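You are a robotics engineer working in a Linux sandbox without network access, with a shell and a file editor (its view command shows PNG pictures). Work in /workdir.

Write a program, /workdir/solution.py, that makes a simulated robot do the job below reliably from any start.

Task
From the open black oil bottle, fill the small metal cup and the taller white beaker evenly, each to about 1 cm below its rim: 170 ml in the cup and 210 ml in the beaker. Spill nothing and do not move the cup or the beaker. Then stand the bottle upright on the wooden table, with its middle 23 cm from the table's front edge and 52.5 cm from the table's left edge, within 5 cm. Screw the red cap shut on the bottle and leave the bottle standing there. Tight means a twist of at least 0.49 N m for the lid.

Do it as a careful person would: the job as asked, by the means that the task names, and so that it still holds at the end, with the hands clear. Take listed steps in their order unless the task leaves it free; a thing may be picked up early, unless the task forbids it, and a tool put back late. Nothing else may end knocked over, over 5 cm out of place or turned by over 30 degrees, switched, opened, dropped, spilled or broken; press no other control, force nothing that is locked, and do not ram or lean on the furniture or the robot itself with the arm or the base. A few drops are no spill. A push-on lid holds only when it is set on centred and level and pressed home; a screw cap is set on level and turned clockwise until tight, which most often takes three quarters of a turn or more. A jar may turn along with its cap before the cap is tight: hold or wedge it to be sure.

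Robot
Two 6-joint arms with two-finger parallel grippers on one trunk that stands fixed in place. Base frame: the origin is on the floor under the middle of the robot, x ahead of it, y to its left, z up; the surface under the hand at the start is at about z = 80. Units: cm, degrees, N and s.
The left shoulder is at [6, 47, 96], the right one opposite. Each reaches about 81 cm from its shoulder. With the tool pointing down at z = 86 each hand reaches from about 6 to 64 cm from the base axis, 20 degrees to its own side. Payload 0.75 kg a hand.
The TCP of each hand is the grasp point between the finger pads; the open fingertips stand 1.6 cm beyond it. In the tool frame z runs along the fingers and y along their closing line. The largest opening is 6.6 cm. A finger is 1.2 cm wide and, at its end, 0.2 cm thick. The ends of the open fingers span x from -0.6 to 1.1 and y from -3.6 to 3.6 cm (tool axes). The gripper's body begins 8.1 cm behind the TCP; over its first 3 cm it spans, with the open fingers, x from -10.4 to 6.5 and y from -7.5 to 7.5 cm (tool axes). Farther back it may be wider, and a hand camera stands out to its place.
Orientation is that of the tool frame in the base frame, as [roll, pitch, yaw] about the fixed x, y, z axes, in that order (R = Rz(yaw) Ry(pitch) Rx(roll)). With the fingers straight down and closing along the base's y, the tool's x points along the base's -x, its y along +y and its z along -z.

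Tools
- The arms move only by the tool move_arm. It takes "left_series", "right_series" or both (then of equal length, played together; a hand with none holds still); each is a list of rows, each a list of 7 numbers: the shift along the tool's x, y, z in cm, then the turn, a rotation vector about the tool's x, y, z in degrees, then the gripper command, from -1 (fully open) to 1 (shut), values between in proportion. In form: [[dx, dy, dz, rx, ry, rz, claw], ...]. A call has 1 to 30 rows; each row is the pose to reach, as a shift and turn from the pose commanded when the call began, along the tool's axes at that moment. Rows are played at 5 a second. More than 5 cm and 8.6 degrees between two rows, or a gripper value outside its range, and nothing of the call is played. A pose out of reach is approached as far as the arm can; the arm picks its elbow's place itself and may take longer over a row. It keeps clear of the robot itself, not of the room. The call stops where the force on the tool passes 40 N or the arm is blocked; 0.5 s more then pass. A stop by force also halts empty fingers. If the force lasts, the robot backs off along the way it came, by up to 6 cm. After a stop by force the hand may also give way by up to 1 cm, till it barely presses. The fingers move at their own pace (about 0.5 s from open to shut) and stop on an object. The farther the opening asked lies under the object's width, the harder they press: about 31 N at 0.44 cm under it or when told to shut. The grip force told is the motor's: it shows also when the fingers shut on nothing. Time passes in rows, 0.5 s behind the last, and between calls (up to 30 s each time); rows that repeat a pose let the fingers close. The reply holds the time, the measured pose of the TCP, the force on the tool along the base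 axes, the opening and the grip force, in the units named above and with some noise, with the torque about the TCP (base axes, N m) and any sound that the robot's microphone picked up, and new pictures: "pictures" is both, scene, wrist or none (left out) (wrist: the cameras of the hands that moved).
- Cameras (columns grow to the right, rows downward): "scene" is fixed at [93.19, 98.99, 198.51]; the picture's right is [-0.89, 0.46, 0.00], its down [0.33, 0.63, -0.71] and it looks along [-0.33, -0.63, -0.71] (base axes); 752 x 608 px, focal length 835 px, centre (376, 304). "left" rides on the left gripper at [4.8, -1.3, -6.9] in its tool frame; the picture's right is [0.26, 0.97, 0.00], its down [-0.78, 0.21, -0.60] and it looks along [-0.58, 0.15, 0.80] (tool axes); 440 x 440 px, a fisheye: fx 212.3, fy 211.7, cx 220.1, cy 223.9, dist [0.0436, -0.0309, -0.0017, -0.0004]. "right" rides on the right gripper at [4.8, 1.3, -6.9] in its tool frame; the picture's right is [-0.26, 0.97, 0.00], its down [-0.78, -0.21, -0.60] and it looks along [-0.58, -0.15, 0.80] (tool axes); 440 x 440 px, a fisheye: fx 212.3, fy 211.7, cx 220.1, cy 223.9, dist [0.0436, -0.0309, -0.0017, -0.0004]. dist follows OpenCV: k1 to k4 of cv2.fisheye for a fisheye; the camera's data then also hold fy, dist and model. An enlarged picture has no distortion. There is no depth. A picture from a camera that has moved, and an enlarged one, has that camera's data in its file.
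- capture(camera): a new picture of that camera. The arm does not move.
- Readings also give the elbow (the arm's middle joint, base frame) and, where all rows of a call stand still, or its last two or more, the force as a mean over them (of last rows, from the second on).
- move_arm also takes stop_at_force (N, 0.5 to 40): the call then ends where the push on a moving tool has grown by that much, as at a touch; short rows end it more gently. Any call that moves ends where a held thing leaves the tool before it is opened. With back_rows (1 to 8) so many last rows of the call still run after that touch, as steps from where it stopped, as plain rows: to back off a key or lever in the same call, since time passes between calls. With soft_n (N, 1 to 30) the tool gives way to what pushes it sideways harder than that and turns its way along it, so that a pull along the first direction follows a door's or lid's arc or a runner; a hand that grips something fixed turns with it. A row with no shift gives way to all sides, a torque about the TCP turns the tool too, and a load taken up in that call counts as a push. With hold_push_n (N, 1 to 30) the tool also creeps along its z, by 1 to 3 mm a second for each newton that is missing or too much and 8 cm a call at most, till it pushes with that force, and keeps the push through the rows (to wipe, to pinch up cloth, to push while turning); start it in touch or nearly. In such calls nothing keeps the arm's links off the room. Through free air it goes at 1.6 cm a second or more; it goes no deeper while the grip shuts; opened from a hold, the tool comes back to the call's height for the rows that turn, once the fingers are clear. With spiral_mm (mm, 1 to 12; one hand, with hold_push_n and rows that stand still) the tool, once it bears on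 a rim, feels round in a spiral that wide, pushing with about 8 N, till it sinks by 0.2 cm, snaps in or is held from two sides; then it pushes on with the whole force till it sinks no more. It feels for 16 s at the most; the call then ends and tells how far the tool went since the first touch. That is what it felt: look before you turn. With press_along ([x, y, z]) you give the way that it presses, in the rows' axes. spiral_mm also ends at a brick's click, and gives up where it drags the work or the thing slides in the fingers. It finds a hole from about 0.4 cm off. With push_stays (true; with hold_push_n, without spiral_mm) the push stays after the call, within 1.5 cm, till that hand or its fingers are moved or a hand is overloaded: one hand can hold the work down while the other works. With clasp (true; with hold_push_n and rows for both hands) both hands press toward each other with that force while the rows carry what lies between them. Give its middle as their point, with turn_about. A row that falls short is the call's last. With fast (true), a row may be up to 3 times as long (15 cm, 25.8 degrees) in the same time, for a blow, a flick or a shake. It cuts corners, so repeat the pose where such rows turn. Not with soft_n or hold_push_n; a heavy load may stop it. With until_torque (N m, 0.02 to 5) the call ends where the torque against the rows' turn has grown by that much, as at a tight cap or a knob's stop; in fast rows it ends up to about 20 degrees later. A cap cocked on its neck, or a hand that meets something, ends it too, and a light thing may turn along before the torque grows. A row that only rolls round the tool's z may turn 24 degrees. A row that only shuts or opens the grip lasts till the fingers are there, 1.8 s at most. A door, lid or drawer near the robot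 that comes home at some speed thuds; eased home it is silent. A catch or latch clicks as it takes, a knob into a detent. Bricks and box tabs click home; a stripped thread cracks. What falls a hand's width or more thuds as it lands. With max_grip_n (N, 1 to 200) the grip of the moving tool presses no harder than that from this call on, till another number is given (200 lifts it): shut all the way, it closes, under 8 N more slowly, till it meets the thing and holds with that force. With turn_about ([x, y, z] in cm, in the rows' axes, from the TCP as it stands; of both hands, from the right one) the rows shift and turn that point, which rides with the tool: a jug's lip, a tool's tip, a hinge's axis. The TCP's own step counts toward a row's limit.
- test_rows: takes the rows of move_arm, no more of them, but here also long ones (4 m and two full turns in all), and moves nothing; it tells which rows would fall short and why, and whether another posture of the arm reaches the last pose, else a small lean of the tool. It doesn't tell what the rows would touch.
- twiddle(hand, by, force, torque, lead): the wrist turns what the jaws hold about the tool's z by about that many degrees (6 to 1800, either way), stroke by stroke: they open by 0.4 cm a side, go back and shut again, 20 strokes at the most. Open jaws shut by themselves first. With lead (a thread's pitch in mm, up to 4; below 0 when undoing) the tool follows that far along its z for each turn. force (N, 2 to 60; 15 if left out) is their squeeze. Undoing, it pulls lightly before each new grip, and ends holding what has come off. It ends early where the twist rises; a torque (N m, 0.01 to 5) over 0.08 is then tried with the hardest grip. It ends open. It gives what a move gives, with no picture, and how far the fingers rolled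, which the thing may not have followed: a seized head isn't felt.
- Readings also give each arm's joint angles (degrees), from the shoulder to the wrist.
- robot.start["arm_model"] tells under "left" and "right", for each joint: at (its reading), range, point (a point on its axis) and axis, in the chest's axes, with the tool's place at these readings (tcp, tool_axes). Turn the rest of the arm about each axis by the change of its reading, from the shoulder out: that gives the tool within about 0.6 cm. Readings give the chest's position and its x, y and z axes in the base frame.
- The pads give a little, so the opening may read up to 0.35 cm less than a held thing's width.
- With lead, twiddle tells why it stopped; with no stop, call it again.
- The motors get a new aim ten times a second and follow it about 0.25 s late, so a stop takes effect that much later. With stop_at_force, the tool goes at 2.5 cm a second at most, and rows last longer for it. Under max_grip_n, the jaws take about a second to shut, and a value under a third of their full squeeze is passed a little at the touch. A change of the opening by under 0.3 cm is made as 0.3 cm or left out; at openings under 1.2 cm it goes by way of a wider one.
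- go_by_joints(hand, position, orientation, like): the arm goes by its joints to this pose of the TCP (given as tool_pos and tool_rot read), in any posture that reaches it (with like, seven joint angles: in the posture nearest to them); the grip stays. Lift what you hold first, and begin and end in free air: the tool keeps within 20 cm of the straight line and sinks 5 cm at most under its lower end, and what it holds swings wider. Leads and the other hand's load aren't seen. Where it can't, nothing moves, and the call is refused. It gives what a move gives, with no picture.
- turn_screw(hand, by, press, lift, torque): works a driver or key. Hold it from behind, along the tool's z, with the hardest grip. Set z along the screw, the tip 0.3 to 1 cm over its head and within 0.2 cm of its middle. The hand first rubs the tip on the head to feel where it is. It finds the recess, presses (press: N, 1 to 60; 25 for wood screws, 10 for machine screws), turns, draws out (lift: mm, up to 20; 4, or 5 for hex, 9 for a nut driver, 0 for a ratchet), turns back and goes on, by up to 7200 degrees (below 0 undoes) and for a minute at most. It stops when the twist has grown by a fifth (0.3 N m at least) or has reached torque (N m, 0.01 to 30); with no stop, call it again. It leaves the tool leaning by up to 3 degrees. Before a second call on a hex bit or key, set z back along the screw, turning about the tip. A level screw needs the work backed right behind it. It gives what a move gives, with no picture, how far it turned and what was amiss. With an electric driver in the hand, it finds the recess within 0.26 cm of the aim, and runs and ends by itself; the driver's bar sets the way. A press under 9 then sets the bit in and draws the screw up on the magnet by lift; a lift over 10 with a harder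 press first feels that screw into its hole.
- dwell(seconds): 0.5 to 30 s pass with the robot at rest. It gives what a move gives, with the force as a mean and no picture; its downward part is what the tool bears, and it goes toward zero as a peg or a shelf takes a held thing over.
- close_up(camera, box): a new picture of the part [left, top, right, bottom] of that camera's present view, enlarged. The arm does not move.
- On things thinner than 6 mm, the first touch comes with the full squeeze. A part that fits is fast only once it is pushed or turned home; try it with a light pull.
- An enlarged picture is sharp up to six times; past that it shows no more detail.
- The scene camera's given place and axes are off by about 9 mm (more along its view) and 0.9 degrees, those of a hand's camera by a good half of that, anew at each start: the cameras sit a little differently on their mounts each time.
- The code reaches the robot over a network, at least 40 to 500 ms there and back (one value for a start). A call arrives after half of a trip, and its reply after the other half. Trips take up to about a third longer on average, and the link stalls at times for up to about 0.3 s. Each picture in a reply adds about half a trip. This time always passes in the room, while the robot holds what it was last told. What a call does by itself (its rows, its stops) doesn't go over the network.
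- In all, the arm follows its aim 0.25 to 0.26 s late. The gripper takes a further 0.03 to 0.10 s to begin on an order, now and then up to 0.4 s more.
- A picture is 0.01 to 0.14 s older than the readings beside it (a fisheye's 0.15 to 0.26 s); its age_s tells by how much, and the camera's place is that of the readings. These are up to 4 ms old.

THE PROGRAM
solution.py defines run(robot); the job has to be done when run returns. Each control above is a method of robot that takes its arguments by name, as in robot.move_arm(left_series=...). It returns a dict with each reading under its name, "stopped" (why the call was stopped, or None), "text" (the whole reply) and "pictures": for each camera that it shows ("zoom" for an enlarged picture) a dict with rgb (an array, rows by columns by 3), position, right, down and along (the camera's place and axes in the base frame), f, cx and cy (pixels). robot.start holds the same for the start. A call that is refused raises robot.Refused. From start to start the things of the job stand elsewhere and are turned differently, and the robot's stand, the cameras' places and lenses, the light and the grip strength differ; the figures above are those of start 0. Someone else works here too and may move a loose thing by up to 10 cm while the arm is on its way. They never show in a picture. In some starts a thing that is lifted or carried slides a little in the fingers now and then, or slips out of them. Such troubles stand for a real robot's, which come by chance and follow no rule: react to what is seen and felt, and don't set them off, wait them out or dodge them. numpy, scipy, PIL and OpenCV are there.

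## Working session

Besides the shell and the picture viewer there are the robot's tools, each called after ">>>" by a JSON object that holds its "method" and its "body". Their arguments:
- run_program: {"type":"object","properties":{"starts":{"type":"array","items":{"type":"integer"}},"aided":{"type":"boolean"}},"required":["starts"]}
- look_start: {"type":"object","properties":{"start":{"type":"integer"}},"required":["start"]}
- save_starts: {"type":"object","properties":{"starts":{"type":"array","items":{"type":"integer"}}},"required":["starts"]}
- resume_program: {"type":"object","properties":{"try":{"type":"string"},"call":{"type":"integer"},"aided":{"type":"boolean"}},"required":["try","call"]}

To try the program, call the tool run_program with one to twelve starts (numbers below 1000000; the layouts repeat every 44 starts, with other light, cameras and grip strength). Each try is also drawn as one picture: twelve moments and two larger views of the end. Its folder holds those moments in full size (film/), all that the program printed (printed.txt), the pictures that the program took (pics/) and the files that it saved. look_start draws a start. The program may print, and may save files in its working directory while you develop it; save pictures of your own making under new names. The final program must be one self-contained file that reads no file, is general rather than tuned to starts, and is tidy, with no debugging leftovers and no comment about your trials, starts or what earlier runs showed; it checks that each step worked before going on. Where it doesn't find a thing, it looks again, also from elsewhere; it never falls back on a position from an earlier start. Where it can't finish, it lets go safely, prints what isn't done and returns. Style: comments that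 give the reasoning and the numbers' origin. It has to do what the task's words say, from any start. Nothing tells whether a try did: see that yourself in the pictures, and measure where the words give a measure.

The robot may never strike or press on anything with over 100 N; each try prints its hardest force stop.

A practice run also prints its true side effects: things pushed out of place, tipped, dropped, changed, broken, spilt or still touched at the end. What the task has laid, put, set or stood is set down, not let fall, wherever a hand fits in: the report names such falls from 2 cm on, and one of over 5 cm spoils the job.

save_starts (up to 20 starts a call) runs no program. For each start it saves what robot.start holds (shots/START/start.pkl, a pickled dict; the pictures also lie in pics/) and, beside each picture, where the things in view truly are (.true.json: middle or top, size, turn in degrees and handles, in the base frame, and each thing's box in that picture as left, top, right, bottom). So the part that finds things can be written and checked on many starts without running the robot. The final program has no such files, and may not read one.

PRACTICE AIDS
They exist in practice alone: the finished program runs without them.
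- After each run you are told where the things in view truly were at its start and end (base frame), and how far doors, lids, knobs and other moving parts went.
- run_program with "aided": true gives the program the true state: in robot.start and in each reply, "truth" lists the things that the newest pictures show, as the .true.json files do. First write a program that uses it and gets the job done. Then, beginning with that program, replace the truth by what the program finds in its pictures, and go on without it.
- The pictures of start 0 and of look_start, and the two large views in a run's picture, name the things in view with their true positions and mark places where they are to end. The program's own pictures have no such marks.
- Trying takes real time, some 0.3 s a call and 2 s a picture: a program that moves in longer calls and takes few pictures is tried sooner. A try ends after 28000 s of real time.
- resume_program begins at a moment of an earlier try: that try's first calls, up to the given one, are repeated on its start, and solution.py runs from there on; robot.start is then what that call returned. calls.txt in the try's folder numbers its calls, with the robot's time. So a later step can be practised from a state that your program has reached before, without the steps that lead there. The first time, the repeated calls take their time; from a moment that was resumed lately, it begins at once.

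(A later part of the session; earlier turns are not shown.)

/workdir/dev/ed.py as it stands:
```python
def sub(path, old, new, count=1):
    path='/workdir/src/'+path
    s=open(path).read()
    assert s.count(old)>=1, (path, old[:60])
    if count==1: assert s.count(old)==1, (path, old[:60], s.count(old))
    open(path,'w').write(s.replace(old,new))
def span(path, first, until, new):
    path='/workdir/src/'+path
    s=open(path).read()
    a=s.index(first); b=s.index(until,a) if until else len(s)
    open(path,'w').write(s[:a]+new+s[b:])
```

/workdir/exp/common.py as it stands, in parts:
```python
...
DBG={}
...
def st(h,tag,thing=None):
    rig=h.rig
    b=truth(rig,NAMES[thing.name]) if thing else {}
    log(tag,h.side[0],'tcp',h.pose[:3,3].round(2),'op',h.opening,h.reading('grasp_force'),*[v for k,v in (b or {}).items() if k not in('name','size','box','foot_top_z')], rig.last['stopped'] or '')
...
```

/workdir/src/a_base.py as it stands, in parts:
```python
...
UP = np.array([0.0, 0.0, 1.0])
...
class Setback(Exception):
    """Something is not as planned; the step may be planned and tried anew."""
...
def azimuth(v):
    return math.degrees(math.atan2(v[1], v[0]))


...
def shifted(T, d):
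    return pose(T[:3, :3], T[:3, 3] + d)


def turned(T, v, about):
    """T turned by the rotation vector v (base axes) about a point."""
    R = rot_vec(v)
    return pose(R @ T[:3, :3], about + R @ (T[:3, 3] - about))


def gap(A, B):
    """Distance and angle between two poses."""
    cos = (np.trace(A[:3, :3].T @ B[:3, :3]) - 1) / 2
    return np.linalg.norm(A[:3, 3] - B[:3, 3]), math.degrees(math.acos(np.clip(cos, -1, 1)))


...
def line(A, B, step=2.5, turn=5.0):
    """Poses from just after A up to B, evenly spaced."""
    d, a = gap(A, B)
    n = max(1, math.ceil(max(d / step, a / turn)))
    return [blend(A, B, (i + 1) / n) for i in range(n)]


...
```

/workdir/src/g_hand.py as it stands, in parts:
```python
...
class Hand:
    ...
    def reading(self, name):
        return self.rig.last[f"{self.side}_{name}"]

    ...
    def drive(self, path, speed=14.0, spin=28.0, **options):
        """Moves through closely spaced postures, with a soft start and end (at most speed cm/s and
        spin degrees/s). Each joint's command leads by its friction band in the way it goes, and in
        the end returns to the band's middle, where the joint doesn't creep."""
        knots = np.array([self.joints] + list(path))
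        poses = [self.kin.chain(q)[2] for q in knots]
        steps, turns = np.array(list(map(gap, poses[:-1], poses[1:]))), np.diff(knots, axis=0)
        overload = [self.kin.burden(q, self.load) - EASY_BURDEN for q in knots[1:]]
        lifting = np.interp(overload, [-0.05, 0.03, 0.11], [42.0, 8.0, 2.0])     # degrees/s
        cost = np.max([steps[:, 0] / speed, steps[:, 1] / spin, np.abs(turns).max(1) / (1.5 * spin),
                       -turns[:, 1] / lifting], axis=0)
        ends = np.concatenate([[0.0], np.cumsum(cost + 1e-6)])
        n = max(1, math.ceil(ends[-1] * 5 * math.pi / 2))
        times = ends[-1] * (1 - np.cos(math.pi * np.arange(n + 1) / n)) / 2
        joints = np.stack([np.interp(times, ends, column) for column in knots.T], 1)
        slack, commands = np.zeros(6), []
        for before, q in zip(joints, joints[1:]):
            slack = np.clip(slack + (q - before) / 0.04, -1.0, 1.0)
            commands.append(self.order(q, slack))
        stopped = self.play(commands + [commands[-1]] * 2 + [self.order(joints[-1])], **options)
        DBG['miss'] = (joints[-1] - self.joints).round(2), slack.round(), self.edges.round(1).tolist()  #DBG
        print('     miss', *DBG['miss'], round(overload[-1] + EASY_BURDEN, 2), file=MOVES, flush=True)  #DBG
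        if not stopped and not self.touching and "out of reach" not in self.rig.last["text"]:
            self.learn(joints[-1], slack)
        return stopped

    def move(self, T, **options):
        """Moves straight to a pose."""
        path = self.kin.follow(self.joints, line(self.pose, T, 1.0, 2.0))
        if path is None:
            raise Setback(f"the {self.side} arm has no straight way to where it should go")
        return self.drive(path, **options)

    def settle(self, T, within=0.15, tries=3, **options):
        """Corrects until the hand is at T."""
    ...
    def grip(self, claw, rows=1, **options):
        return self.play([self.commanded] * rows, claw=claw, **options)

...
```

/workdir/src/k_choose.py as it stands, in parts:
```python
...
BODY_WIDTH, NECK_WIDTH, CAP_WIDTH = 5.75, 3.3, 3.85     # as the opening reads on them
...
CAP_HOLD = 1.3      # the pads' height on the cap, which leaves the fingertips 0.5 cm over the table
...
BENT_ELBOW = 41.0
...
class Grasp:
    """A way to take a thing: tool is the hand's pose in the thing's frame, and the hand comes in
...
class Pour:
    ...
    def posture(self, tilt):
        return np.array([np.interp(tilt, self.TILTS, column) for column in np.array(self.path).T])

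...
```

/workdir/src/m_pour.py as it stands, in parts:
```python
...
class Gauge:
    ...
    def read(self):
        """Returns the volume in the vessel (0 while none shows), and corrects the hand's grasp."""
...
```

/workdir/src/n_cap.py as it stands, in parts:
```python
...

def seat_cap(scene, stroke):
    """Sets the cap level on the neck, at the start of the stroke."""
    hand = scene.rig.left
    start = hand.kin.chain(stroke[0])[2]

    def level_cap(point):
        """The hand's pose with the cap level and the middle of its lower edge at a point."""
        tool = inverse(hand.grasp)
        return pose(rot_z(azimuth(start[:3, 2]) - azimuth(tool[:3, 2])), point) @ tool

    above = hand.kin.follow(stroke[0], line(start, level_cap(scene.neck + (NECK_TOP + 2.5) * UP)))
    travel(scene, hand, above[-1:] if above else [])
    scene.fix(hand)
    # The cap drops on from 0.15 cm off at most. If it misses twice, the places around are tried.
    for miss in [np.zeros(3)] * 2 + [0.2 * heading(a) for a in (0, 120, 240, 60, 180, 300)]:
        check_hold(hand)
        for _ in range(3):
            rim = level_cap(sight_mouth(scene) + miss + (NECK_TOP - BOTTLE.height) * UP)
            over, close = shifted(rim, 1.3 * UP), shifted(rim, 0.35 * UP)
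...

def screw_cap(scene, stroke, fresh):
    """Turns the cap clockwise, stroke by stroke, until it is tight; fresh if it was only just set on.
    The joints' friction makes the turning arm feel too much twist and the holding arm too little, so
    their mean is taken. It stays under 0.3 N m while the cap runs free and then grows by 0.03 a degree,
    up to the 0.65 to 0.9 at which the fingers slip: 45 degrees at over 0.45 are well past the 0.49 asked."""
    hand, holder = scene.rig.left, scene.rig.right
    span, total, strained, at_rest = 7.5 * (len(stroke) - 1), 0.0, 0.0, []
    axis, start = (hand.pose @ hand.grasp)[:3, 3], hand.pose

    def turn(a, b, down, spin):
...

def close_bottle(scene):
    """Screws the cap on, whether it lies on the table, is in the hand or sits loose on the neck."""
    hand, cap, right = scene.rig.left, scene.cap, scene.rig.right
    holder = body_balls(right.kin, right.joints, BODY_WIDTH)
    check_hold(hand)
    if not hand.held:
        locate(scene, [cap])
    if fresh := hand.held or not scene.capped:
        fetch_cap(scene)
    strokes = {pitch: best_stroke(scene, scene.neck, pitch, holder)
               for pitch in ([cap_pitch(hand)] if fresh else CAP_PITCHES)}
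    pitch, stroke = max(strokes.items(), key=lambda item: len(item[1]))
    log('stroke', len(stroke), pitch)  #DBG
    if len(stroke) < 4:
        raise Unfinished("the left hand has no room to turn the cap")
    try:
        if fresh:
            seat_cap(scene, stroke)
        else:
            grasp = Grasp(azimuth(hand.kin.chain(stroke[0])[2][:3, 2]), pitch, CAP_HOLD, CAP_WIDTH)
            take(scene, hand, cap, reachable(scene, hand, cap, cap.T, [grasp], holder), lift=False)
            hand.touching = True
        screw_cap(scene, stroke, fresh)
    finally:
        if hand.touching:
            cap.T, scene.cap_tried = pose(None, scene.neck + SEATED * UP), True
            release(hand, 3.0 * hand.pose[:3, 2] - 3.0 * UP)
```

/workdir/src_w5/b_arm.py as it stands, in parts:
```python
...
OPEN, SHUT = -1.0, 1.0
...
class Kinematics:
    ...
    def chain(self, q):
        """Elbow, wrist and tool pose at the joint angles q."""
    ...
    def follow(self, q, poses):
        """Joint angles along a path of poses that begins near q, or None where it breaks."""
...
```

```bash
cd /workdir && sed -n '/stood/,$p' runs/035_start452/log.txt | cut -c1-330; sed -n '/stood/,$p' runs/035_start479/log.txt | cut -c1-330;  grep -A1 "^32[6-9] \|^33[0-2] " runs/035_start479/moves.txt | cut -c1-200 | grep -v "^--"
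```

```text
[219 312] saved stood 219
[219 312] stroke 12 44.98475586425832
[219 312] travel left 0 25 [ 55.  28.  61. -31.  58.  47.]
[225 320] mouth 0.99 1.0 [-0.06 -0.67  0.37] cap 1.00 0.71 [ 0.2 -0.  -0.4 -8.1]
[230 328] mouth 0.77 0.75 [-0.03 -0.68  0.4 ] cap 1.00 0.72 [ 0.2  0.  -0.4 -7.8]
[240 345] close [0.03 0.02 0.05] l tcp [ 48.7    1.5  105.36] op 3.76 30.3 [48.0, 1.9, 104.0] -171.0 0 True 
[247 359] sunk 2.11 [ 0.03 -0.1 ] l tcp [ 48.71   1.38 103.2 ] op 3.76 30.2 [48.1, 1.8, 101.9] -171.0 0 True 
[253 374] 14:0.04(0.19/0.13/3.76) 28:0.09(0.0/0.01/3.76) 41:-0.05(0.16/-0.08/3.76) 55:0.01(0.02/-0.11/3.76) 69:-0.02(0.02/-0.17/3.76) 82:0.12(-0.03/0.12/3.76) l tcp [ 48.69   1.31 103.1 ] op 3.76 30.8 [48.0, 1.8, 101.8] 107.0 0 True 
[265 403] 96:0.02(-0.04/-0.02/3.77) 110:-0.05(0.03/-0.09/3.77) 124:0.06(-0.02/0.08/3.77) 138:-0.11(0.12/-0.12/3.77) 151:-0.01(-0.04/-0.07/3.77) 165:0.12(-0.09/0.13/3.77) l tcp [ 48.57   1.2  103.04] op 3.77 33.7 [47.9, 1.8, 101.7] 25.0 1 True 
[274 426] 179:0.04(-0.01/0.07/3.83) 192:0.03(0.05/0.11/3.83) 206:-0.01(-0.02/-0.04/3.83) 220:0.04(-0.07/0.01/3.83) 234:-0.10(0.04/-0.15/3.83) 248:0.26(-0.23/0.29/3.83) l tcp [ 48.53   1.26 103.27] op 3.83 33.1 [47.9, 1.9, 101.7] -57.0 1 True 
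[280 443] 261:0.51(-0.4/0.63/3.82) 275:0.58(-0.61/0.56/3.72) 289:0.58(-0.6/0.58/3.52) l tcp [ 48.9    1.15 103.1 ] op 3.52 33.0 [47.7, 2.4, 101.7] -73.0 2 True 
[283 448] travel left 0 20 [ -5. -14.  86.   0.  88.   0.]
[288 459]    TRUTH moved lid [47.9, 2.1, 101.7] [48.1, 1.5, 101.6] -73.0 0 [array([49.,  1., 95.]), array([ 40.,  50., 118.])]
[289 464] travel right 0 18 [ -5. -14.  86.   0.  88.   0.]
[297 472] MEASURE cup depth 0.89 V 169 (match 0.99 seen 1.00) beaker depth 1.19 V 212 (match 0.99 seen 0.99)
[297 472] END []
[250 310] saved stood 250
[250 310] stroke 11 55.064538885666366
[250 310] travel left 0 26 [ 60.  44.  27. -24.  84.  42.]
[256 318] mouth 0.98 1.0 [-0.2  -0.04  0.23] cap 1.00 0.69 [ 0.   0.  -0.2 -0.9]
[261 324] mouth 0.97 0.77 [-0.2  -0.06  0.32] cap 1.00 0.69 [ 0.   0.  -0.2 -0.6]
[271 341] close [-0.01  0.03 -0.42] l tcp [ 44.21  -1.34 104.68] op 3.77 32.5 [43.1, -2.4, 103.6] 165.0 1 True 
[272 342] sunk -0.51 [-0.06  0.17] l tcp [ 44.16  -1.2  105.62] op 3.77 32.9 [43.0, -2.2, 104.5] 165.0 0 True 
[275 344] mouth 0.97 1.0 [-0.19 -0.05  0.34] cap 1.00 0.69 [ 0.   0.  -0.2 -0.8]
[280 350] mouth 0.98 0.88 [-0.18 -0.05  0.33] cap 1.00 0.69 [ 0.   0.  -0.2 -0.7]
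[290 366] close [0.01 0.04 0.09] l tcp [ 44.24  -1.33 105.2 ] op 3.77 33.1 [43.1, -2.4, 104.1] 166.0 1 True 
[297 378] sunk 2.11 [ 0.1  -0.05] l tcp [ 44.34  -1.42 102.99] op 3.77 33.3 [43.2, -2.5, 101.9] 165.0 0 True 
[302 390] 15:-0.01(-0.14/0.04/3.77) 30:-0.05(-0.18/-0.1/3.77) 45:0.11(-0.25/0.14/3.77) 60:-0.17(-0.03/-0.17/3.77) 75:-0.21(0.03/-0.21/3.77) l tcp [ 44.57  -1.23 102.98] op 3.77 32.9 [43.2, -2.5, 101.8] 90.0 1 True 
[313 416] 90:0.00(-0.09/0.06/3.82) 105:0.01(-0.1/0.04/3.82) 120:-0.02(-0.02/0.04/3.82) 135:0.00(-0.03/0.07/3.82) 150:0.09(-0.13/0.14/3.82) l tcp [ 44.48  -1.14 103.37] op 3.82 33.3 [43.1, -2.4, 101.7] 15.0 1 True 
[324 441] 165:0.12(-0.13/0.19/3.83) 180:0.04(-0.16/0.01/3.83) 195:-0.03(-0.06/-0.02/3.83) 210:-0.02(-0.04/0.01/3.83) 225:-0.19(0.09/-0.2/3.83) l tcp [ 44.53  -1.25 103.39] op 3.83 32.7 [43.2, -2.4, 101.6] -59.0 1 True 
[332 457] SETBACK close_bottle the left arm can't follow the cap round
[333 457] stroke 12 45.0
[333 457] travel left 0 9 [ 67.  26.  59. -37.  68.  57.]
[338 460] sight cap 1.0 0.72 [-0.37  0.05] 0.0
[344 470] at l tcp [ 43.82  -1.33 102.98] op 6.6 0.1 [43.2, -2.5, 101.7] -59.0 1 False 
[345 472] shut l tcp [ 43.86  -1.28 103.  ] op 3.84 33.3 [43.2, -2.5, 101.7] -59.0 1 False 
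[345 472] lifted l tcp [ 43.86  -1.28 103.  ] op 3.84 33.3 [43.2, -2.5, 101.7] -59.0 1 False 
[350 486] 14:-0.01(-0.05/-0.01/3.84) 28:0.40(-0.42/0.44/3.84) 41:0.73(-0.67/0.85/3.84) 55:0.86(-0.77/1.0/3.85) 69:0.79(-0.62/1.01/3.76) l tcp [ 44.85  -0.53 102.99] op 3.76 30.2 [43.6, -2.8, 101.6] -107.0 1 True 
[353 491] travel left 0 19 [ -5. -14.  86.   0.  88.   0.]
[359 505] travel right 0 42 [ -5. -14.  86.   0.  88.   0.]
[370 519] MEASURE cup depth 0.92 V 168 (match 0.93 seen 0.98) beaker depth 1.22 V 211 (match 0.99 seen 0.98)
[370 519] END []
326 l 20 q [ 59.3  39.4  42.1 -23.5  76.   48.1] cmd-q [ 0.1 -1.1 -0.5 -0.2 -0.4  0.1] F [-11.5, 22.1, -10.5] M [-0.3, -0.12, -0.14] op 5.93 
     miss [ 0.05  0.78  0.01  0.03 -0.39  0.26] [ 1.  1. -1. -1.  1.  1.] [[0.1, -0.2, -0.1, -0.0, 0.1, -0.1], [-0.0, -0.4, -0.0, -0.1, 0.2, -0.2]] 1.62
327 l 5 q [ 59.3  39.8  41.6 -23.4  75.9  48.2] cmd-q [ 0.  -1.5 -0.2 -0.2 -0.1 -0. ] F [-4.5, 7.0, -4.0] M [-0.18, -0.3, -0.09] op 5.93 
     miss [ 0.    0.43  0.26 -0.03 -0.07  0.11] [ 1.  1. -1.  1. -1.  1.] [[0.1, -0.2, -0.1, -0.0, 0.1, -0.1], [-0.0, -0.4, -0.0, -0.1, 0.2, -0.2]] 1.63
328 l 5 q [ 59.3  39.8  42.2 -23.6  75.7  48.3] cmd-q [ 0.  -1.5 -0.9 -0.1  0.1 -0.1] F [-6.1, 10.7, -7.4] M [-0.31, -0.2, -0.09] op 5.93 
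     miss [ 0.02  0.43 -0.36  0.07  0.16  0.02] [ 0.  1.  1. -1. -1.  1.] [[0.1, -0.2, -0.1, -0.0, 0.1, -0.1], [-0.0, -0.4, -0.0, -0.1, 0.2, -0.2]] 1.63
329 l 4 q [ 59.3  39.8  41.6 -23.4  75.9  48.1] cmd-q [ 0.  -1.4 -0.2 -0.3 -0.1 -0. ] F [9.5, -15.9, 6.2] M [0.29, 0.32, 0.12] op 5.93 
     miss [-0.02  0.49  0.28 -0.1  -0.08  0.14] [ 0.  1. -1.  1.  1.  1.] [[0.1, -0.2, -0.1, -0.0, 0.1, -0.1], [-0.0, -0.4, -0.0, -0.1, 0.2, -0.2]] 1.63
330 l 1 q [ 59.3  39.8  41.5 -23.3  76.   48. ] cmd-q [ 0.  -1.6 -0.3 -0.3 -0.3  0.1] F [0.0, -0.3, -0.4] M [0.16, 0.22, 0.11] op 5.93 
331 l 2 q [ 59.3  39.8  41.3 -23.4  76.   48. ] cmd-q [ 0.  -1.6 -0.2 -0.1 -0.3  0.1] F [8.0, -14.8, 6.1] M [0.28, 0.29, 0.14] op 6.6 
332 l 12 q [ 60.7  40.6  28.8 -23.   87.2  44.2] cmd-q [-0.  -1.5  0.1 -0.1 -0.6  0.2] F [-11.7, 18.9, -13.1] M [-0.27, -0.27, -0.11] op 6.6 
     miss [-0.05  0.05  0.46  0.02 -0.41  0.25] [ 1.  1. -1.  1.  1. -1.] [[0.0, 0.0, 0.0, 0.0, 0.0, 0.0], [0.0, 0.0, 0.0, 0.0, 0.0, 0.0]] 1.6
```

```bash
cd /workdir && python3 - <<'E'
exec(open('/workdir/dev/ed.py').read())
sub('g_hand.py','''        if not stopped and not self.touching and "out of reach" not in self.rig.last["text"]:
''','''        pressing = self.touching and self.claw == SHUT
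        if not stopped and not pressing and "out of reach" not in self.rig.last["text"]:
''')
sub('n_cap.py','''def seat_cap(scene, stroke):
    """Sets the cap level on the neck, at the start of the stroke."""
    hand = scene.rig.left
    start = hand.kin.chain(stroke[0])[2]
''','''def seat_cap(scene, posture):
    """Sets the cap level on the neck, with the left arm near a posture."""
    hand = scene.rig.left
    start = hand.kin.chain(posture)[2]
''')
sub('n_cap.py','hand.kin.follow(stroke[0], line(start, level_cap','hand.kin.follow(posture, line(start, level_cap')
span('n_cap.py','def screw_cap(','def close_bottle(','''def screw_cap(scene, begin, span, fresh):
    """Turns the cap clockwise until it is tight, in strokes of span degrees; the hand is begin degrees
    into the first. fresh tells that the cap was only just set on.

    The joints' friction makes the turning arm feel too much twist and the holding arm too little, so
    their mean is taken. It stays under 0.3 N m while the cap runs free and then grows by 0.03 a degree,
    up to the 0.6 to 0.9 at which the fingers slip: 40 degrees at over 0.45 are well past the 0.49 asked."""
    hand, holder = scene.rig.left, scene.rig.right
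    total, strained, at_rest = 0.0, 0.0, []
    axis, seated = (hand.pose @ hand.grasp)[:3, 3], hand.pose
    start, low = turned(seated, begin * UP, axis), 0.0

    def turn(a, b, down, spin):
        angles = np.linspace(a, b, 2 + int(abs(b - a) / 2.5))[1:]
        poses = [shifted(turned(start, -angle * UP, axis), -down * UP) for angle in angles]
        path = hand.kin.follow(hand.joints, poses)
        return hand.drive(path, spin=spin) if path else "out of reach"

    while total < 900.0:
        at_rest.append(holder.reading("torque")[2])
        steps = np.linspace(begin, span, 1 + math.ceil((span - begin) / 15.0))
        for a, b in zip(steps, steps[1:]):
            stopped = turn(a, b, low + 0.7, 20.0)       # 0.7 cm press the cap down with some 4 N
            total += b - a
            twist = (np.median(at_rest) - holder.reading("torque")[2] + hand.reading("torque")[2]) / 2
            if twist > 0.45:
                strained += b - a
            elif twist < 0.25:
                at_rest.append(holder.reading("torque")[2])
                strained = max(0.0, strained - (b - a)) if a else strained
            DBG.setdefault('tw', []).append(f'{total:.0f}:{twist:.2f}({holder.reading("torque")[2]}/{hand.reading("torque")[2]}/{hand.opening})')  #DBG
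            # On a cap that turns no more, the fingers walk off over its edge.
            slipping = strained >= 25.0 and (stopped or hand.opening < CAP_WIDTH - 0.2)
            if twist > 0.95 or strained >= 40.0 or slipping:
                st(hand, ' '.join(DBG.pop('tw')), scene.cap)  #DBG
                if fresh and not low:       # the thread takes three quarters of a turn
                    turn(b, begin, 0.0, 20.0)
                    hand.move(shifted(seated, 3.0 * UP), speed=3.0)
                    hand.touching = False
                    raise Setback("the cap sits cocked on the neck")
                return
            if stopped:
                break
        st(hand, ' '.join(DBG.pop('tw')), scene.cap)  #DBG
        # Off the table the fingers can hold the cap 0.3 cm lower, and it sinks 0.4 cm a turn.
        begin, low = 0.0, 0.3 + 0.4 * min(total / 360.0, 1.0)
        hand.grip(-0.8, 2)
        turn(b, 0.0, low, 35.0)
        hand.settle(shifted(start, -low * UP), 0.15, 4)
        if gap(hand.pose, shifted(start, -low * UP))[0] > 0.7:
            raise Setback("the left arm can't follow the cap round")
        hand.grip(SHUT, 3)
        if abs(hand.opening - CAP_WIDTH) > 0.45:
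            raise Setback("the cap is not between the fingers")
    raise Setback("the cap turns without getting tight")


''')
sub('n_cap.py','''    try:
        if fresh:
            seat_cap(scene, stroke)
        else:
            grasp = Grasp(azimuth(hand.kin.chain(stroke[0])[2][:3, 2]), pitch, CAP_HOLD, CAP_WIDTH)
''','''    # The hand comes in where the elbow is well bent, since a stretched arm moves coarsely.
    first = int(np.argmax([min(q[2], BENT_ELBOW + 20.0) for q in stroke[:-3]]))
    try:
        if fresh:
            seat_cap(scene, stroke[first])
        else:
            grasp = Grasp(azimuth(hand.kin.chain(stroke[first])[2][:3, 2]), pitch, CAP_HOLD, CAP_WIDTH)
''')
sub('n_cap.py','screw_cap(scene, stroke, fresh)\n    finally','screw_cap(scene, 7.5 * first, 7.5 * (len(stroke) - 1), fresh)\n    finally')
E
./build.sh exp/common.py src/z_run.py
```

```text
2572 solution.py
```

>>> {"method": "run_program", "body": {"starts": [468,470,441,477,453,465,443,447], "aided": true}}

```text
start 468: the program ran to its end; ended at 504 s after 360 calls; force stops 0; side effects: none; picture: runs/036_start468/film.png
truly, at the start (base frame, cm): motor oil bottle middle [31.2, 7.3, 91.1], turned 154.0 degrees; oil cup middle [56.5, 3.0, 83.8], turned -59.0 degrees; coolant beaker middle [51.7, -8.3, 84.5], turned 132.0 degrees; long wooden table top [55.0, 22.5, 80.0], turned 90.0 degrees; lid middle [34.0, 22.4, 81.1], turned 90.0 degrees
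truly, at the end (base frame, cm): motor oil bottle middle [46.9, 18.8, 91.1], turned -115.0 degrees; oil cup middle [56.5, 3.0, 83.8], turned -59.0 degrees; coolant beaker middle [51.7, -8.3, 84.5], turned 132.0 degrees; long wooden table top [55.0, 22.5, 80.0], turned 90.0 degrees; lid middle [46.9, 18.8, 101.5], turned -66.0 degrees
cup depth 0.80 V 171 (match 0.94 seen 0.99) beaker depth 1.28 V 209 (match 0.99 seen 0.99)
Cup and beaker are filled, and the bottle stands at its place with the cap tight.

start 470: the program ran to its end; ended at 482 s after 340 calls; force stops 0; side effects: none; picture: runs/036_start470/film.png
truly, at the start (base frame, cm): motor oil bottle middle [25.7, -18.1, 91.1], turned -3.0 degrees; oil cup middle [65.8, -23.4, 83.8], turned 141.0 degrees; coolant beaker middle [37.5, -29.1, 84.5], turned 160.0 degrees; long wooden table top [50.0, -12.5, 80.0], turned 90.0 degrees
truly, at the end (base frame, cm): motor oil bottle middle [43.3, -10.2, 91.1], turned 103.0 degrees; oil cup middle [65.8, -23.4, 83.8], turned 141.0 degrees; coolant beaker middle [37.5, -29.1, 84.5], turned 160.0 degrees; long wooden table top [50.0, -12.5, 80.0], turned 90.0 degrees; lid middle [43.3, -10.2, 101.6], turned -113.0 degrees
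cup depth 1.01 V 165 (match 0.99 seen 1.00) beaker depth 1.28 V 209 (match 0.98 seen 1.00)
Cup and beaker are filled, and the bottle stands at its place with the cap tight.

start 441: the program ran to its end; ended at 586 s after 360 calls; force stops 0; side effects: none; picture: runs/036_start441/film.png
truly, at the start (base frame, cm): motor oil bottle middle [54.9, 5.8, 91.1], turned -128.0 degrees; oil cup middle [68.4, -27.9, 83.8], turned 28.0 degrees; coolant beaker middle [42.5, -16.7, 84.5], turned -103.0 degrees; long wooden table top [50.0, -2.5, 80.0], turned 90.0 degrees; lid middle [41.0, 8.0, 81.1], turned 90.0 degrees
truly, at the end (base frame, cm): motor oil bottle middle [43.1, -1.9, 91.1], turned -61.0 degrees; oil cup middle [68.4, -27.9, 83.8], turned 28.0 degrees; coolant beaker middle [42.5, -16.7, 84.5], turned -103.0 degrees; long wooden table top [50.0, -2.5, 80.0], turned 90.0 degrees
cup depth 0.86 V 170 (match 0.96 seen 1.00) beaker depth 1.25 V 210 (match 1.00 seen 1.00)
Cup and beaker are filled, and the bottle stands at its place with the cap tight.

start 477: the program ran to its end; ended at 464 s after 333 calls; force stops 1, the hardest at 40 N; side effects: none; picture: runs/036_start477/film.png
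truly, at the start (base frame, cm): motor oil bottle middle [50.7, 4.5, 91.1], turned -122.0 degrees; oil cup middle [63.9, -0.5, 83.8], turned -178.0 degrees; coolant beaker middle [49.8, -20.7, 84.5], turned 120.0 degrees; long wooden table top [50.0, 7.5, 80.0], turned 90.0 degrees; lid middle [43.5, 18.0, 81.1], turned 90.0 degrees
truly, at the end (base frame, cm): motor oil bottle middle [43.3, 7.6, 91.1], turned -98.0 degrees; oil cup middle [63.9, -0.5, 83.8], turned -178.0 degrees; coolant beaker middle [49.8, -20.7, 84.5], turned 120.0 degrees; long wooden table top [50.0, 7.5, 80.0], turned 90.0 degrees
cup depth 0.98 V 166 (match 0.99 seen 1.00) beaker depth 1.34 V 207 (match 1.00 seen 1.00)
Cup and beaker are filled, and the bottle stands at its place with the cap tight.

start 453: the program ran to its end; ended at 531 s after 372 calls; force stops 0; side effects: none; picture: runs/036_start453/film.png
truly, at the start (base frame, cm): motor oil bottle middle [24.4, -13.3, 91.1], turned -107.0 degrees; oil cup middle [61.6, -26.0, 83.8], turned 149.0 degrees; coolant beaker middle [38.0, -38.2, 84.5], turned -33.0 degrees; long wooden table top [50.0, 2.5, 80.0], turned 90.0 degrees; lid middle [29.0, -3.2, 81.1], turned 90.0 degrees
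truly, at the end (base frame, cm): motor oil bottle middle [43.1, 2.5, 91.1], turned -99.0 degrees; oil cup middle [61.6, -26.0, 83.8], turned 149.0 degrees; coolant beaker middle [38.0, -38.2, 84.5], turned -33.0 degrees; long wooden table top [50.0, 2.5, 80.0], turned 90.0 degrees
cup depth 0.74 V 173 (match 0.98 seen 1.00) beaker depth 1.13 V 214 (match 0.99 seen 0.99)
Cup and beaker are filled, and the bottle stands at its place with the cap tight.

start 465: the program ran to its end; ended at 504 s after 363 calls; force stops 0; side effects: none; picture: runs/036_start465/film.png
truly, at the start (base frame, cm): motor oil bottle middle [41.4, -9.0, 91.1], turned -63.0 degrees; oil cup middle [58.9, -27.1, 83.8], turned -160.0 degrees; coolant beaker middle [38.4, -23.7, 84.5], turned 80.0 degrees; long wooden table top [55.0, 7.5, 80.0], turned 90.0 degrees; lid middle [34.0, 5.0, 81.1], turned 90.0 degrees
truly, at the end (base frame, cm): motor oil bottle middle [47.7, 7.6, 91.1], turned -100.0 degrees; oil cup middle [58.9, -27.1, 83.8], turned -160.0 degrees; coolant beaker middle [38.4, -23.7, 84.5], turned 80.0 degrees; long wooden table top [55.0, 7.5, 80.0], turned 90.0 degrees
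cup depth 0.77 V 172 (match 0.92 seen 0.96) beaker depth 1.28 V 209 (match 0.90 seen 0.97)
Cup and beaker are filled, and the bottle stands at its place with the cap tight.

start 443: the program ran to its end; ended at 452 s after 293 calls; force stops 0; side effects: none; picture: runs/036_start443/film.png
truly, at the start (base frame, cm): motor oil bottle middle [26.9, 3.8, 91.1], turned -151.0 degrees; oil cup middle [46.4, -8.2, 83.8], turned -68.0 degrees; coolant beaker middle [31.6, -13.2, 84.5], turned 24.0 degrees; long wooden table top [50.0, 17.5, 80.0], turned 90.0 degrees; lid middle [29.0, 20.0, 81.1], turned 90.0 degrees
truly, at the end (base frame, cm): motor oil bottle middle [43.1, 18.5, 91.1], turned -98.0 degrees; oil cup middle [46.4, -8.2, 83.8], turned -68.0 degrees; coolant beaker middle [31.6, -13.2, 84.5], turned 24.0 degrees; long wooden table top [50.0, 17.5, 80.0], turned 90.0 degrees; lid middle [43.1, 18.5, 101.5], turned -103.0 degrees
cup depth 0.89 V 169 (match 0.98 seen 0.96) beaker depth 1.37 V 206 (match 1.00 seen 0.94)
Cup and beaker are filled, and the bottle stands at its place with the cap tight.

start 447: the program ran to its end; ended at 581 s after 344 calls; force stops 0; side effects: none; picture: runs/036_start447/film.png
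truly, at the start (base frame, cm): motor oil bottle middle [29.4, 4.9, 91.1], turned 116.0 degrees; oil cup middle [55.9, 1.3, 83.8], turned 88.0 degrees; coolant beaker middle [43.4, -14.6, 84.5], turned -71.0 degrees; long wooden table top [55.0, 12.5, 80.0], turned 90.0 degrees; lid middle [34.0, 19.9, 81.1], turned 90.0 degrees
truly, at the end (base frame, cm): motor oil bottle middle [48.2, 12.8, 91.1], turned 45.0 degrees; oil cup middle [55.9, 1.3, 83.8], turned 88.0 degrees; coolant beaker middle [43.4, -14.6, 84.5], turned -71.0 degrees; long wooden table top [55.0, 12.5, 80.0], turned 90.0 degrees; lid middle [48.2, 12.8, 101.5], turned -55.0 degrees
cup depth 0.86 V 170 (match 0.99 seen 1.00) beaker depth 1.40 V 206 (match 1.00 seen 1.00)
Cup and beaker are filled, and the bottle stands at its place with the cap tight.
```

```bash
cd /workdir; for d in runs/036*; do echo "== $d"; grep -h "TEXT\|SETB\|TRUTH\|sunk\|stroke\|handover\|\] cap \|stand " $d/log.txt | cut -c1-150; grep -h "^\[[0-9 ]*\] [0-9]*:" $d/log.txt | tail -2 | sed 's/[0-9]*:-*0\.[01][0-9]([^)]*) //g' | cut -c1-260; done
```

```text
== runs/036_start441
[12 2] cap [41.76  8.44] [-0.08  0.04] 
[15 2] handover 1.46 left (50.0, 20.7) [50.61434828  1.35665049] 18.03653612401083
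[220 312] cap 55.0 [0.9, 0.9, 0.89, 0.87]
[247 366] stand [0. 0. 0.] 119.99999999999999
[260 385] stroke 9 54.966248455396766
[266 394] mouth 0.97 1.0 [-0.63  1.04  0.18] cap 0.86 0.72 [-0.1  0.   0.1  2. ]
[271 402] mouth 0.99 0.81 [-0.55  1.09  0.15] cap 0.82 0.72 [-0.1  0.   0.1  2.2]
[285 426] sunk 0.74 [ 0.11 -0.13] l tcp [ 43.08  -0.81 104.38] op 3.78 31.0 [42.8, -1.7, 103.3] 127.0 4 True 
[288 428] mouth 0.97 0.77 [-0.57  1.04  0.16] cap 0.82 0.72 [-0.1  0.   0.1  2.1]
[305 458] sunk 2.19 [ 0.07 -0.06] l tcp [ 43.04  -0.79 102.95] op 3.78 30.9 [42.7, -1.7, 101.9] 126.0 0 True 
[337 540] 270:0.64(-0.42/0.84/3.76) l tcp [ 43.58  -0.73 102.56] op 3.76 29.7 [43.1, -2.0, 101.6] -134.0 0 True 
[342 553] 285:0.71(-0.66/0.74/3.76) 300:0.79(-0.71/0.86/3.8) l tcp [ 43.22  -0.53 102.37] op 3.8 30.2 [43.3, -1.9, 101.6] -146.0 1 True 
== runs/036_start443
[12 2] cap [28.58 22.05] [ 0.03 -0.4 ] 
[180 229] cap 55.0 [0.91, 0.91, 0.9, 0.9]
[202 272] stand [0. 0. 0.] 82.5
[213 289]    TRUTH moved bottle [42.9, 17.8, 91.5] [43.1, 18.6, 91.1] -97.0 0 [array([43., 19., 95.]), array([ 44.,  52., 120.])]
[215 292] stroke 11 54.900705690627746
[220 298] mouth 0.96 0.94 [-0.12  0.68  0.17] cap 1.00 0.74 [ 0.2  0.   0.4 -1.2]
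[225 304] mouth 0.97 0.71 [-0.18  0.66  0.15] cap 1.00 0.74 [ 0.2 -0.1  0.4 -1.5]
[241 331] sunk 2.09 [ 0.28 -0.1 ] l tcp [ 42.49  20.75 103.5 ] op 3.83 33.0 [43.1, 18.5, 101.9] 168.0 0 True 
[272 411] 255:0.45(-0.26/0.62/3.86) 270:0.89(-0.65/1.11/3.83) 285:0.66(-0.56/0.75/3.8) 300:0.44(-0.4/0.46/3.71) l tcp [ 42.48  20.2  102.9 ] op 3.71 28.3 [43.0, 18.8, 101.6] -103.0 1 True 
[276 422] 315:0.80(-0.66/0.93/3.77) l tcp [ 42.67  20.81 102.85] op 3.77 32.8 [43.1, 18.7, 101.6] -103.0 1 True 
== runs/036_start447
[13 2] cap [34.58 20.11] [ 0.06 -0.01] 
[16 2] handover 1.6 left (10.0, 11.0) [34.99757457  5.08200878] 61.225047640539465
[213 323] cap 55.0 [0.91, 0.91, 0.91, 0.9]
[231 360] stand [0. 0. 0.] 45.0
[246 385] stroke 13 54.96112651197396
[251 391] mouth 0.96 0.95 [0.16 0.29 0.33] cap 1.00 0.72 [-0.   0.  -0.   0.2]
[256 398] mouth 0.95 0.7 [0.16 0.3  0.3 ] cap 1.00 0.72 [-0.   0.  -0.  -0.2]
[263 412] sunk 0.51 [ 0.12 -0.12] l tcp [ 48.45  12.84 104.79] op 3.83 33.1 [48.2, 12.7, 103.4] -145.0 0 True 
[266 414] mouth 0.99 0.73 [0.17 0.28 0.31] cap 1.00 0.72 [-0.   0.  -0.   0.2]
[279 437] sunk 0.54 [0.08 0.01] l tcp [ 48.42  12.97 104.76] op 3.83 32.8 [48.2, 12.8, 103.4] -145.0 1 True 
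[282 439] mouth 0.97 0.74 [0.21 0.27 0.31] cap 1.00 0.71 [-0.   0.  -0.  -0.1]
[295 463] sunk 2.10 [-0.   -0.05] l tcp [ 48.66  12.84 103.22] op 3.83 33.4 [48.4, 12.7, 101.9] -144.0 0 True 
[320 532] 255:0.57(-0.44/0.7/3.8) 270:0.75(-0.74/0.75/3.8) l tcp [ 49.09  13.08 102.58] op 3.8 32.7 [48.5, 12.6, 101.6] -52.0 1 True 
[324 544] 285:1.06(-0.98/1.15/3.78) l tcp [ 48.74  13.15 102.49] op 3.78 31.8 [48.3, 12.9, 101.6] -56.0 1 True 
== runs/036_start453
[16 15] cap [30.2  -4.34] [-0.01  0.08] 
[19 15] handover 1.58 right (50.0, 20.7) [ 30.52056278 -19.36980419] 79.57378752229411
[245 295] cap 55.0 [0.88, 0.88, 0.87, 0.82]
[265 335] stand [0. 0. 0.] 82.5
[279 354] stroke 10 54.80248940254231
[285 362] mouth 0.97 1.0 [-0.09  0.37  0.33] cap 0.87 0.72 [-0.1  0.  -0.   2.2]
[289 366] mouth 0.95 0.78 [-0.11  0.38  0.31] cap 0.87 0.73 [-0.1  0.  -0.1  2.7]
[303 388] sunk 0.87 [ 0.16 -0.13] l tcp [ 44.01   1.71 104.33] op 3.85 26.9 [42.8, 2.6, 103.2] 153.0 4 True 
[306 391] mouth 0.95 0.87 [-0.09  0.35  0.28] cap 0.84 0.73 [-0.   0.  -0.1  2.9]
[319 412] sunk 2.18 [ 0.19 -0.09] l tcp [ 44.07   1.71 102.98] op 3.85 27.1 [42.9, 2.7, 101.9] 152.0 0 True 
[349 487] 256:0.45(-0.25/0.68/3.82) 270:0.80(-0.6/1.02/3.78) l tcp [ 44.42   1.6  102.28] op 3.78 25.3 [43.0, 2.8, 101.6] -109.0 1 True 
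[355 501] 284:0.42(-0.37/0.51/3.82) 297:0.82(-0.72/0.95/3.78) l tcp [ 44.46   1.78 102.37] op 3.78 25.4 [43.2, 2.7, 101.6] -117.0 1 True 
== runs/036_start465
[12 2] cap [33.05  5.64] [ 0.19 -0.39] 
[237 263] cap 55.0 [0.86, 0.86, 0.86, 0.85]
[259 306] stand [0. 0. 0.] 82.5
[272 324] stroke 10 55.176793744190604
[278 333] mouth 0.96 1.0 [ 0.07 -0.29  0.03] cap 0.84 0.69 [-0.   0.   0.   2.2]
[283 338] mouth 0.97 0.71 [ 0.1  -0.26  0.03] cap 0.83 0.70 [-0.  -0.  -0.1  4.6]
[300 365] sunk 1.97 [ 0.17 -0.1 ] l tcp [ 46.86   8.33 102.86] op 3.78 32.9 [47.7, 7.9, 102.0] 173.0 7 True 
[353 489]    TRUTH moved lid [47.6, 8.2, 101.7] [47.7, 7.6, 101.5] -165.0 0 [array([46.,  7., 93.]), array([ 35.,  65., 117.])]
[339 458] 338:0.30(-0.23/0.43/3.78) l tcp [ 47.15   8.18 102.3 ] op 3.78 31.7 [47.8, 7.8, 101.6] -154.0 0 True 
[345 473] 351:0.54(-0.52/0.62/3.81) 364:0.90(-0.76/1.09/3.78) 378:0.73(-0.59/0.93/3.81) l tcp [ 47.07   8.25 102.42] op 3.81 32.1 [47.7, 8.2, 101.7] -165.0 1 True 
== runs/036_start468
[18 16] cap [34.77 21.65] [-0.05  0.01] 
[21 16] handover 1.65 left (10.0, 11.0) [36.98727211  1.44782276] 177.35441700478094
[257 313] cap 55.0 [0.91, 0.91, 0.91, 0.9]
[277 349] stand [-1.7 -2.8  0. ] 67.5
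[294 372] stroke 13 54.93776933177165
[299 378] mouth 0.97 1.0 [ 0.19 -0.77  0.26] cap 1.00 0.70 [ 0.  -0.  -0.1  0. ]
[302 380] mouth 0.99 0.91 [ 0.19 -0.78  0.24] cap 1.00 0.70 [ 0.  -0.  -0.1  0.1]
[312 397] sunk 2.02 [ 0.29 -0.06] l tcp [ 47.31  18.08 103.09] op 3.8 32.5 [46.8, 18.9, 101.9] -141.0 1 True 
[336 461] 270:0.43(-0.29/0.61/3.8) l tcp [ 47.7   18.28 102.59] op 3.8 32.4 [46.9, 18.9, 101.6] -48.0 0 True 
[341 475] 285:0.81(-0.61/1.05/3.77) 300:0.98(-0.83/1.17/3.8) l tcp [ 47.58  18.37 102.43] op 3.8 32.2 [46.7, 19.1, 101.6] -66.0 1 True 
== runs/036_start470
[17 14] cap [29.53 -6.12] [-0.03 -0.11] 
[216 237] cap 38.0 [0.87, 0.87, 0.83, 0.82]
[235 285] stand [0.1 2.3 0. ] -75.00000000000003
[250 305] stroke 9 37.90931973563045
[256 315] mouth 0.97 1.0 [0.13 0.48 0.3 ] cap 0.99 0.71 [-0.1  0.   0.1  1.8]
[261 320] mouth 0.96 1.0 [0.12 0.49 0.31] cap 0.95 0.72 [-0.1  0.  -0.   2.5]
[278 346] sunk 2.11 [ 0.06 -0.08] l tcp [ 43.41  -8.45 102.94] op 3.78 32.9 [43.1, -9.8, 101.9] 152.0 1 True 
[313 428] l tcp [ 43.81  -8.29 102.39] op 3.79 32.5 [43.2, -9.9, 101.7] -57.0 1 True 
[323 452] 255:0.40(-0.19/0.6/3.79) 270:0.97(-0.72/1.22/3.78) l tcp [ 44.08  -8.31 102.37] op 3.78 32.9 [43.4, -9.8, 101.7] -114.0 2 True 
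== runs/036_start477
[12 2] cap [43.31 17.98] [0.01 0.09] 
[15 2] handover 1.71 right (10.0, 11.0) [45.44652613  4.5049479 ] 52.14516159109252
[36 47]    TEXT move_arm stopped in row 6 (right hand): the force on the tool passed its limit at 40 N (the readings are from after the stop); the com
[229 268] cap 55.0 [0.91, 0.91, 0.91, 0.9]
[247 300] stand [0. 0. 0.] 82.5
[262 321] stroke 13 54.8356625675259
[267 328] mouth 0.86 0.83 [-0.02  0.37  0.34] cap 1.00 0.69 [-0.  -0.  -0.1  0. ]
[284 355] sunk 2.14 [0.12 0.05] l tcp [ 42.58   7.87 103.05] op 3.78 30.0 [43.2, 7.8, 101.9] 177.0 0 True 
[308 417] 255:0.52(-0.38/0.68/3.78) 270:0.58(-0.53/0.65/3.78) l tcp [ 43.3    8.2  102.49] op 3.78 30.5 [43.5, 7.7, 101.6] -90.0 0 True 
[312 429] 285:0.73(-0.75/0.74/3.79) l tcp [ 42.83   8.16 102.49] op 3.79 28.0 [43.1, 8.0, 101.6] -91.0 1 True 
```

```bash
cd /workdir && for s in 465 441 453 447; do sed -n '/\] cap [0-9]/,/sunk [12]/p' runs/036_start$s/log.txt | grep -v travel | cut -c1-170; done; ls runs/036_start465/pics | tail -32 | tr '\n' ' '; cat dev/mont.py
```

```text
[237 263] cap 55.0 [0.86, 0.86, 0.86, 0.85]
[245 275] sight cap 1.0 1.0 [ 0.12 -0.1 ] 0.0
[250 284] at l tcp [33.21  5.79 82.25] op 6.6 0.0 [34.0, 5.0, 81.1] 90.0 0 False 
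[251 286] shut l tcp [33.24  5.79 82.26] op 3.78 33.9 [33.9, 5.1, 81.2] 89.0 1 False 
[252 288] lifted l tcp [33.37  5.85 84.11] op 3.78 32.7 [34.0, 5.1, 83.0] 90.0 1 True 
[259 306] stand [0. 0. 0.] 82.5
[263 309] track 0.93 0.63 [-0.9 -0.1  0.4  1. ]
[268 319] down 0.52 r tcp [46.61  7.16 93.1 ] op 5.7 32.8 [47.8, 7.6, 91.3] -99.0 2 True 
[271 322] regrip r tcp [46.59  7.15 93.09] op 5.7 32.9 [47.9, 7.9, 91.2] -99.0 0 False 
[272 324] saved stood 272
[272 324] stroke 10 55.176793744190604
[278 333] mouth 0.96 1.0 [ 0.07 -0.29  0.03] cap 0.84 0.69 [-0.   0.   0.   2.2]
[283 338] mouth 0.97 0.71 [ 0.1  -0.26  0.03] cap 0.83 0.70 [-0.  -0.  -0.1  4.6]
[293 353] close [0.03 0.02 0.06] l tcp [ 46.71   8.45 104.89] op 3.78 32.7 [47.6, 8.0, 104.0] 173.0 6 True 
[300 365] sunk 1.97 [ 0.17 -0.1 ] l tcp [ 46.86   8.33 102.86] op 3.78 32.9 [47.7, 7.9, 102.0] 173.0 7 True 
[220 312] cap 55.0 [0.9, 0.9, 0.89, 0.87]
[227 322] sight cap 1.0 1.0 [0.05 0.05] 0.0
[232 334] at l tcp [41.92  8.79 82.31] op 6.56 0.0 [41.0, 8.0, 81.1] 90.0 0 False 
[233 335] shut l tcp [41.91  8.8  82.3 ] op 3.78 30.9 [41.0, 8.0, 81.1] 90.0 0 False 
[234 338] lifted l tcp [41.76  8.8  84.23] op 3.78 31.3 [40.9, 8.0, 83.1] 90.0 0 True 
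[247 366] stand [0. 0. 0.] 119.99999999999999
[251 369] track 0.99 0.33 [ 1.1  0.1 -0.  -2.8]
[256 380] down 0.50 r tcp [44.21 -2.19 94.82] op 5.72 30.8 [43.0, -1.7, 91.2] -60.0 0 True 
[259 384] regrip r tcp [44.19 -2.2  94.82] op 5.72 30.6 [42.9, -1.7, 91.2] -60.0 0 False 
[260 385] saved stood 260
[260 385] stroke 9 54.966248455396766
[266 394] mouth 0.97 1.0 [-0.63  1.04  0.18] cap 0.86 0.72 [-0.1  0.   0.1  2. ]
[271 402] mouth 0.99 0.81 [-0.55  1.09  0.15] cap 0.82 0.72 [-0.1  0.   0.1  2.2]
[281 418] close [-0.02 -0.01  0.25] l tcp [ 42.95  -0.69 105.37] op 3.78 31.1 [42.6, -1.6, 104.3] 127.0 2 True 
[285 426] sunk 0.74 [ 0.11 -0.13] l tcp [ 43.08  -0.81 104.38] op 3.78 31.0 [42.8, -1.7, 103.3] 127.0 4 True 
[288 428] mouth 0.97 0.77 [-0.57  1.04  0.16] cap 0.82 0.72 [-0.1  0.   0.1  2.1]
[298 445] close [-0.01 -0.07 -0.02] l tcp [ 42.96  -0.8  105.12] op 3.78 31.3 [42.7, -1.7, 104.0] 127.0 2 True 
[305 458] sunk 2.19 [ 0.07 -0.06] l tcp [ 43.04  -0.79 102.95] op 3.78 30.9 [42.7, -1.7, 101.9] 126.0 0 True 
[245 295] cap 55.0 [0.88, 0.88, 0.87, 0.82]
[253 306] sight cap 1.0 1.0 [-0.04 -0.08] 0.0
[256 313] at l tcp [30.36 -4.14 82.32] op 6.59 0.0 [29.0, -3.2, 81.1] 90.0 0 False 
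[257 314] shut l tcp [30.34 -4.2  82.35] op 3.85 26.9 [29.1, -3.3, 81.2] 90.0 0 False 
[258 317] lifted l tcp [30.16 -4.09 84.11] op 3.85 27.1 [29.0, -3.1, 82.9] 90.0 0 True 
[265 335] stand [0. 0. 0.] 82.5
[269 338] track 0.82 0.67 [-0.1 -0.2  0.   0.1]
[275 350] down 1.09 r tcp [43.89  0.56 93.28] op 5.72 25.7 [42.9, 2.6, 91.2] -99.0 1 True 
[278 353] regrip r tcp [43.85  0.56 93.31] op 5.72 27.0 [42.9, 2.7, 91.2] -99.0 1 False 
[279 354] saved stood 279
[279 354] stroke 10 54.80248940254231
[285 362] mouth 0.97 1.0 [-0.09  0.37  0.33] cap 0.87 0.72 [-0.1  0.  -0.   2.2]
[289 366] mouth 0.95 0.78 [-0.11  0.38  0.31] cap 0.87 0.73 [-0.1  0.  -0.1  2.7]
[299 381] close [ 0.   -0.07  0.1 ] l tcp [ 43.86   1.77 105.31] op 3.85 27.0 [42.6, 2.7, 104.2] 153.0 3 True 
[303 388] sunk 0.87 [ 0.16 -0.13] l tcp [ 44.01   1.71 104.33] op 3.85 26.9 [42.8, 2.6, 103.2] 153.0 4 True 
[306 391] mouth 0.95 0.87 [-0.09  0.35  0.28] cap 0.84 0.73 [-0.   0.  -0.1  2.9]
[312 400] close [-0.02  0.04  0.01] l tcp [ 43.86   1.84 105.18] op 3.85 26.6 [42.6, 2.8, 104.1] 153.0 3 True 
[319 412] sunk 2.18 [ 0.19 -0.09] l tcp [ 44.07   1.71 102.98] op 3.85 27.1 [42.9, 2.7, 101.9] 152.0 0 True 
[213 323] cap 55.0 [0.91, 0.91, 0.91, 0.9]
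[221 335] sight cap 1.0 1.0 [0.01 0.  ] 0.0
[224 343] at l tcp [34.68 20.4  82.38] op 6.6 0.2 [34.0, 19.9, 81.1] 90.0 0 False 
[225 345] shut l tcp [34.67 20.41 82.38] op 3.83 33.2 [34.0, 19.9, 81.1] 90.0 0 False 
[226 348] lifted l tcp [34.74 20.43 84.14] op 3.83 32.5 [34.0, 20.0, 82.9] 90.0 0 True 
[231 360] stand [0. 0. 0.] 45.0
[235 363] track 0.96 0.75 [-0.1  0.2 -0.1  0.4]
[242 379] down 1.11 r tcp [47.97 11.97 92.84] op 5.7 32.9 [48.0, 12.6, 91.3] 46.0 2 True 
[245 383] regrip r tcp [47.96 11.97 92.87] op 5.7 33.2 [48.3, 12.9, 91.2] 46.0 0 False 
[246 385] saved stood 246
[246 385] stroke 13 54.96112651197396
[251 391] mouth 0.96 0.95 [0.16 0.29 0.33] cap 1.00 0.72 [-0.   0.  -0.   0.2]
[256 398] mouth 0.95 0.7 [0.16 0.3  0.3 ] cap 1.00 0.72 [-0.   0.  -0.  -0.2]
[260 406] close [-0.01  0.01  0.02] l tcp [ 48.32  12.98 105.31] op 3.83 33.2 [48.1, 12.8, 103.9] -144.0 1 True 
[263 412] sunk 0.51 [ 0.12 -0.12] l tcp [ 48.45  12.84 104.79] op 3.83 33.1 [48.2, 12.7, 103.4] -145.0 0 True 
[266 414] mouth 0.99 0.73 [0.17 0.28 0.31] cap 1.00 0.72 [-0.   0.  -0.   0.2]
[276 431] close [-0.01 -0.02 -0.05] l tcp [ 48.33  12.94 105.26] op 3.83 32.8 [48.1, 12.8, 103.9] -144.0 0 True 
[279 437] sunk 0.54 [0.08 0.01] l tcp [ 48.42  12.97 104.76] op 3.83 32.8 [48.2, 12.8, 103.4] -145.0 1 True 
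[282 439] mouth 0.97 0.74 [0.21 0.27 0.31] cap 1.00 0.71 [-0.   0.  -0.  -0.1]
[288 450] close [ 0.03 -0.   -0.05] l tcp [ 48.69  12.89 105.27] op 3.83 33.3 [48.5, 12.7, 103.9] -144.0 1 True 
[295 463] sunk 2.10 [-0.   -0.05] l tcp [ 48.66  12.84 103.22] op 3.83 33.4 [48.4, 12.7, 101.9] -144.0 0 True 
285_scene.json 285_scene.png 286_scene.json 286_scene.png 287_zoom.json 287_zoom.png 300_scene.json 300_scene.png 301_left.json 301_left.png 302_left.json 302_left.png 303_zoom.json 303_zoom.png 307_left.json 307_left.png 308_zoom.json 308_zoom.png 383_scene.json 383_scene.png 390_scene.json 390_scene.png 391_scene.json 391_scene.png 392_scene.json 392_scene.png 393_zoom.json 393_zoom.png 394_scene.json 394_scene.png 395_zoom.json 395_zoom.png import sys
from PIL import Image, ImageDraw
def mont(files,out,cols,w,h,labels=None):
    rows=(len(files)+cols-1)//cols
    M=Image.new('RGB',(cols*w,rows*h))
    for k,f in enumerate(files):
        im=(Image.open(f) if isinstance(f,str) else Image.fromarray(f)).convert('RGB').resize((w,h),Image.LANCZOS)
        ImageDraw.Draw(im).text((3,3),str(labels[k] if labels else k),fill=(255,255,0))
        M.paste(im,((k%cols)*w,(k//cols)*h))
    M.save(out)
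```

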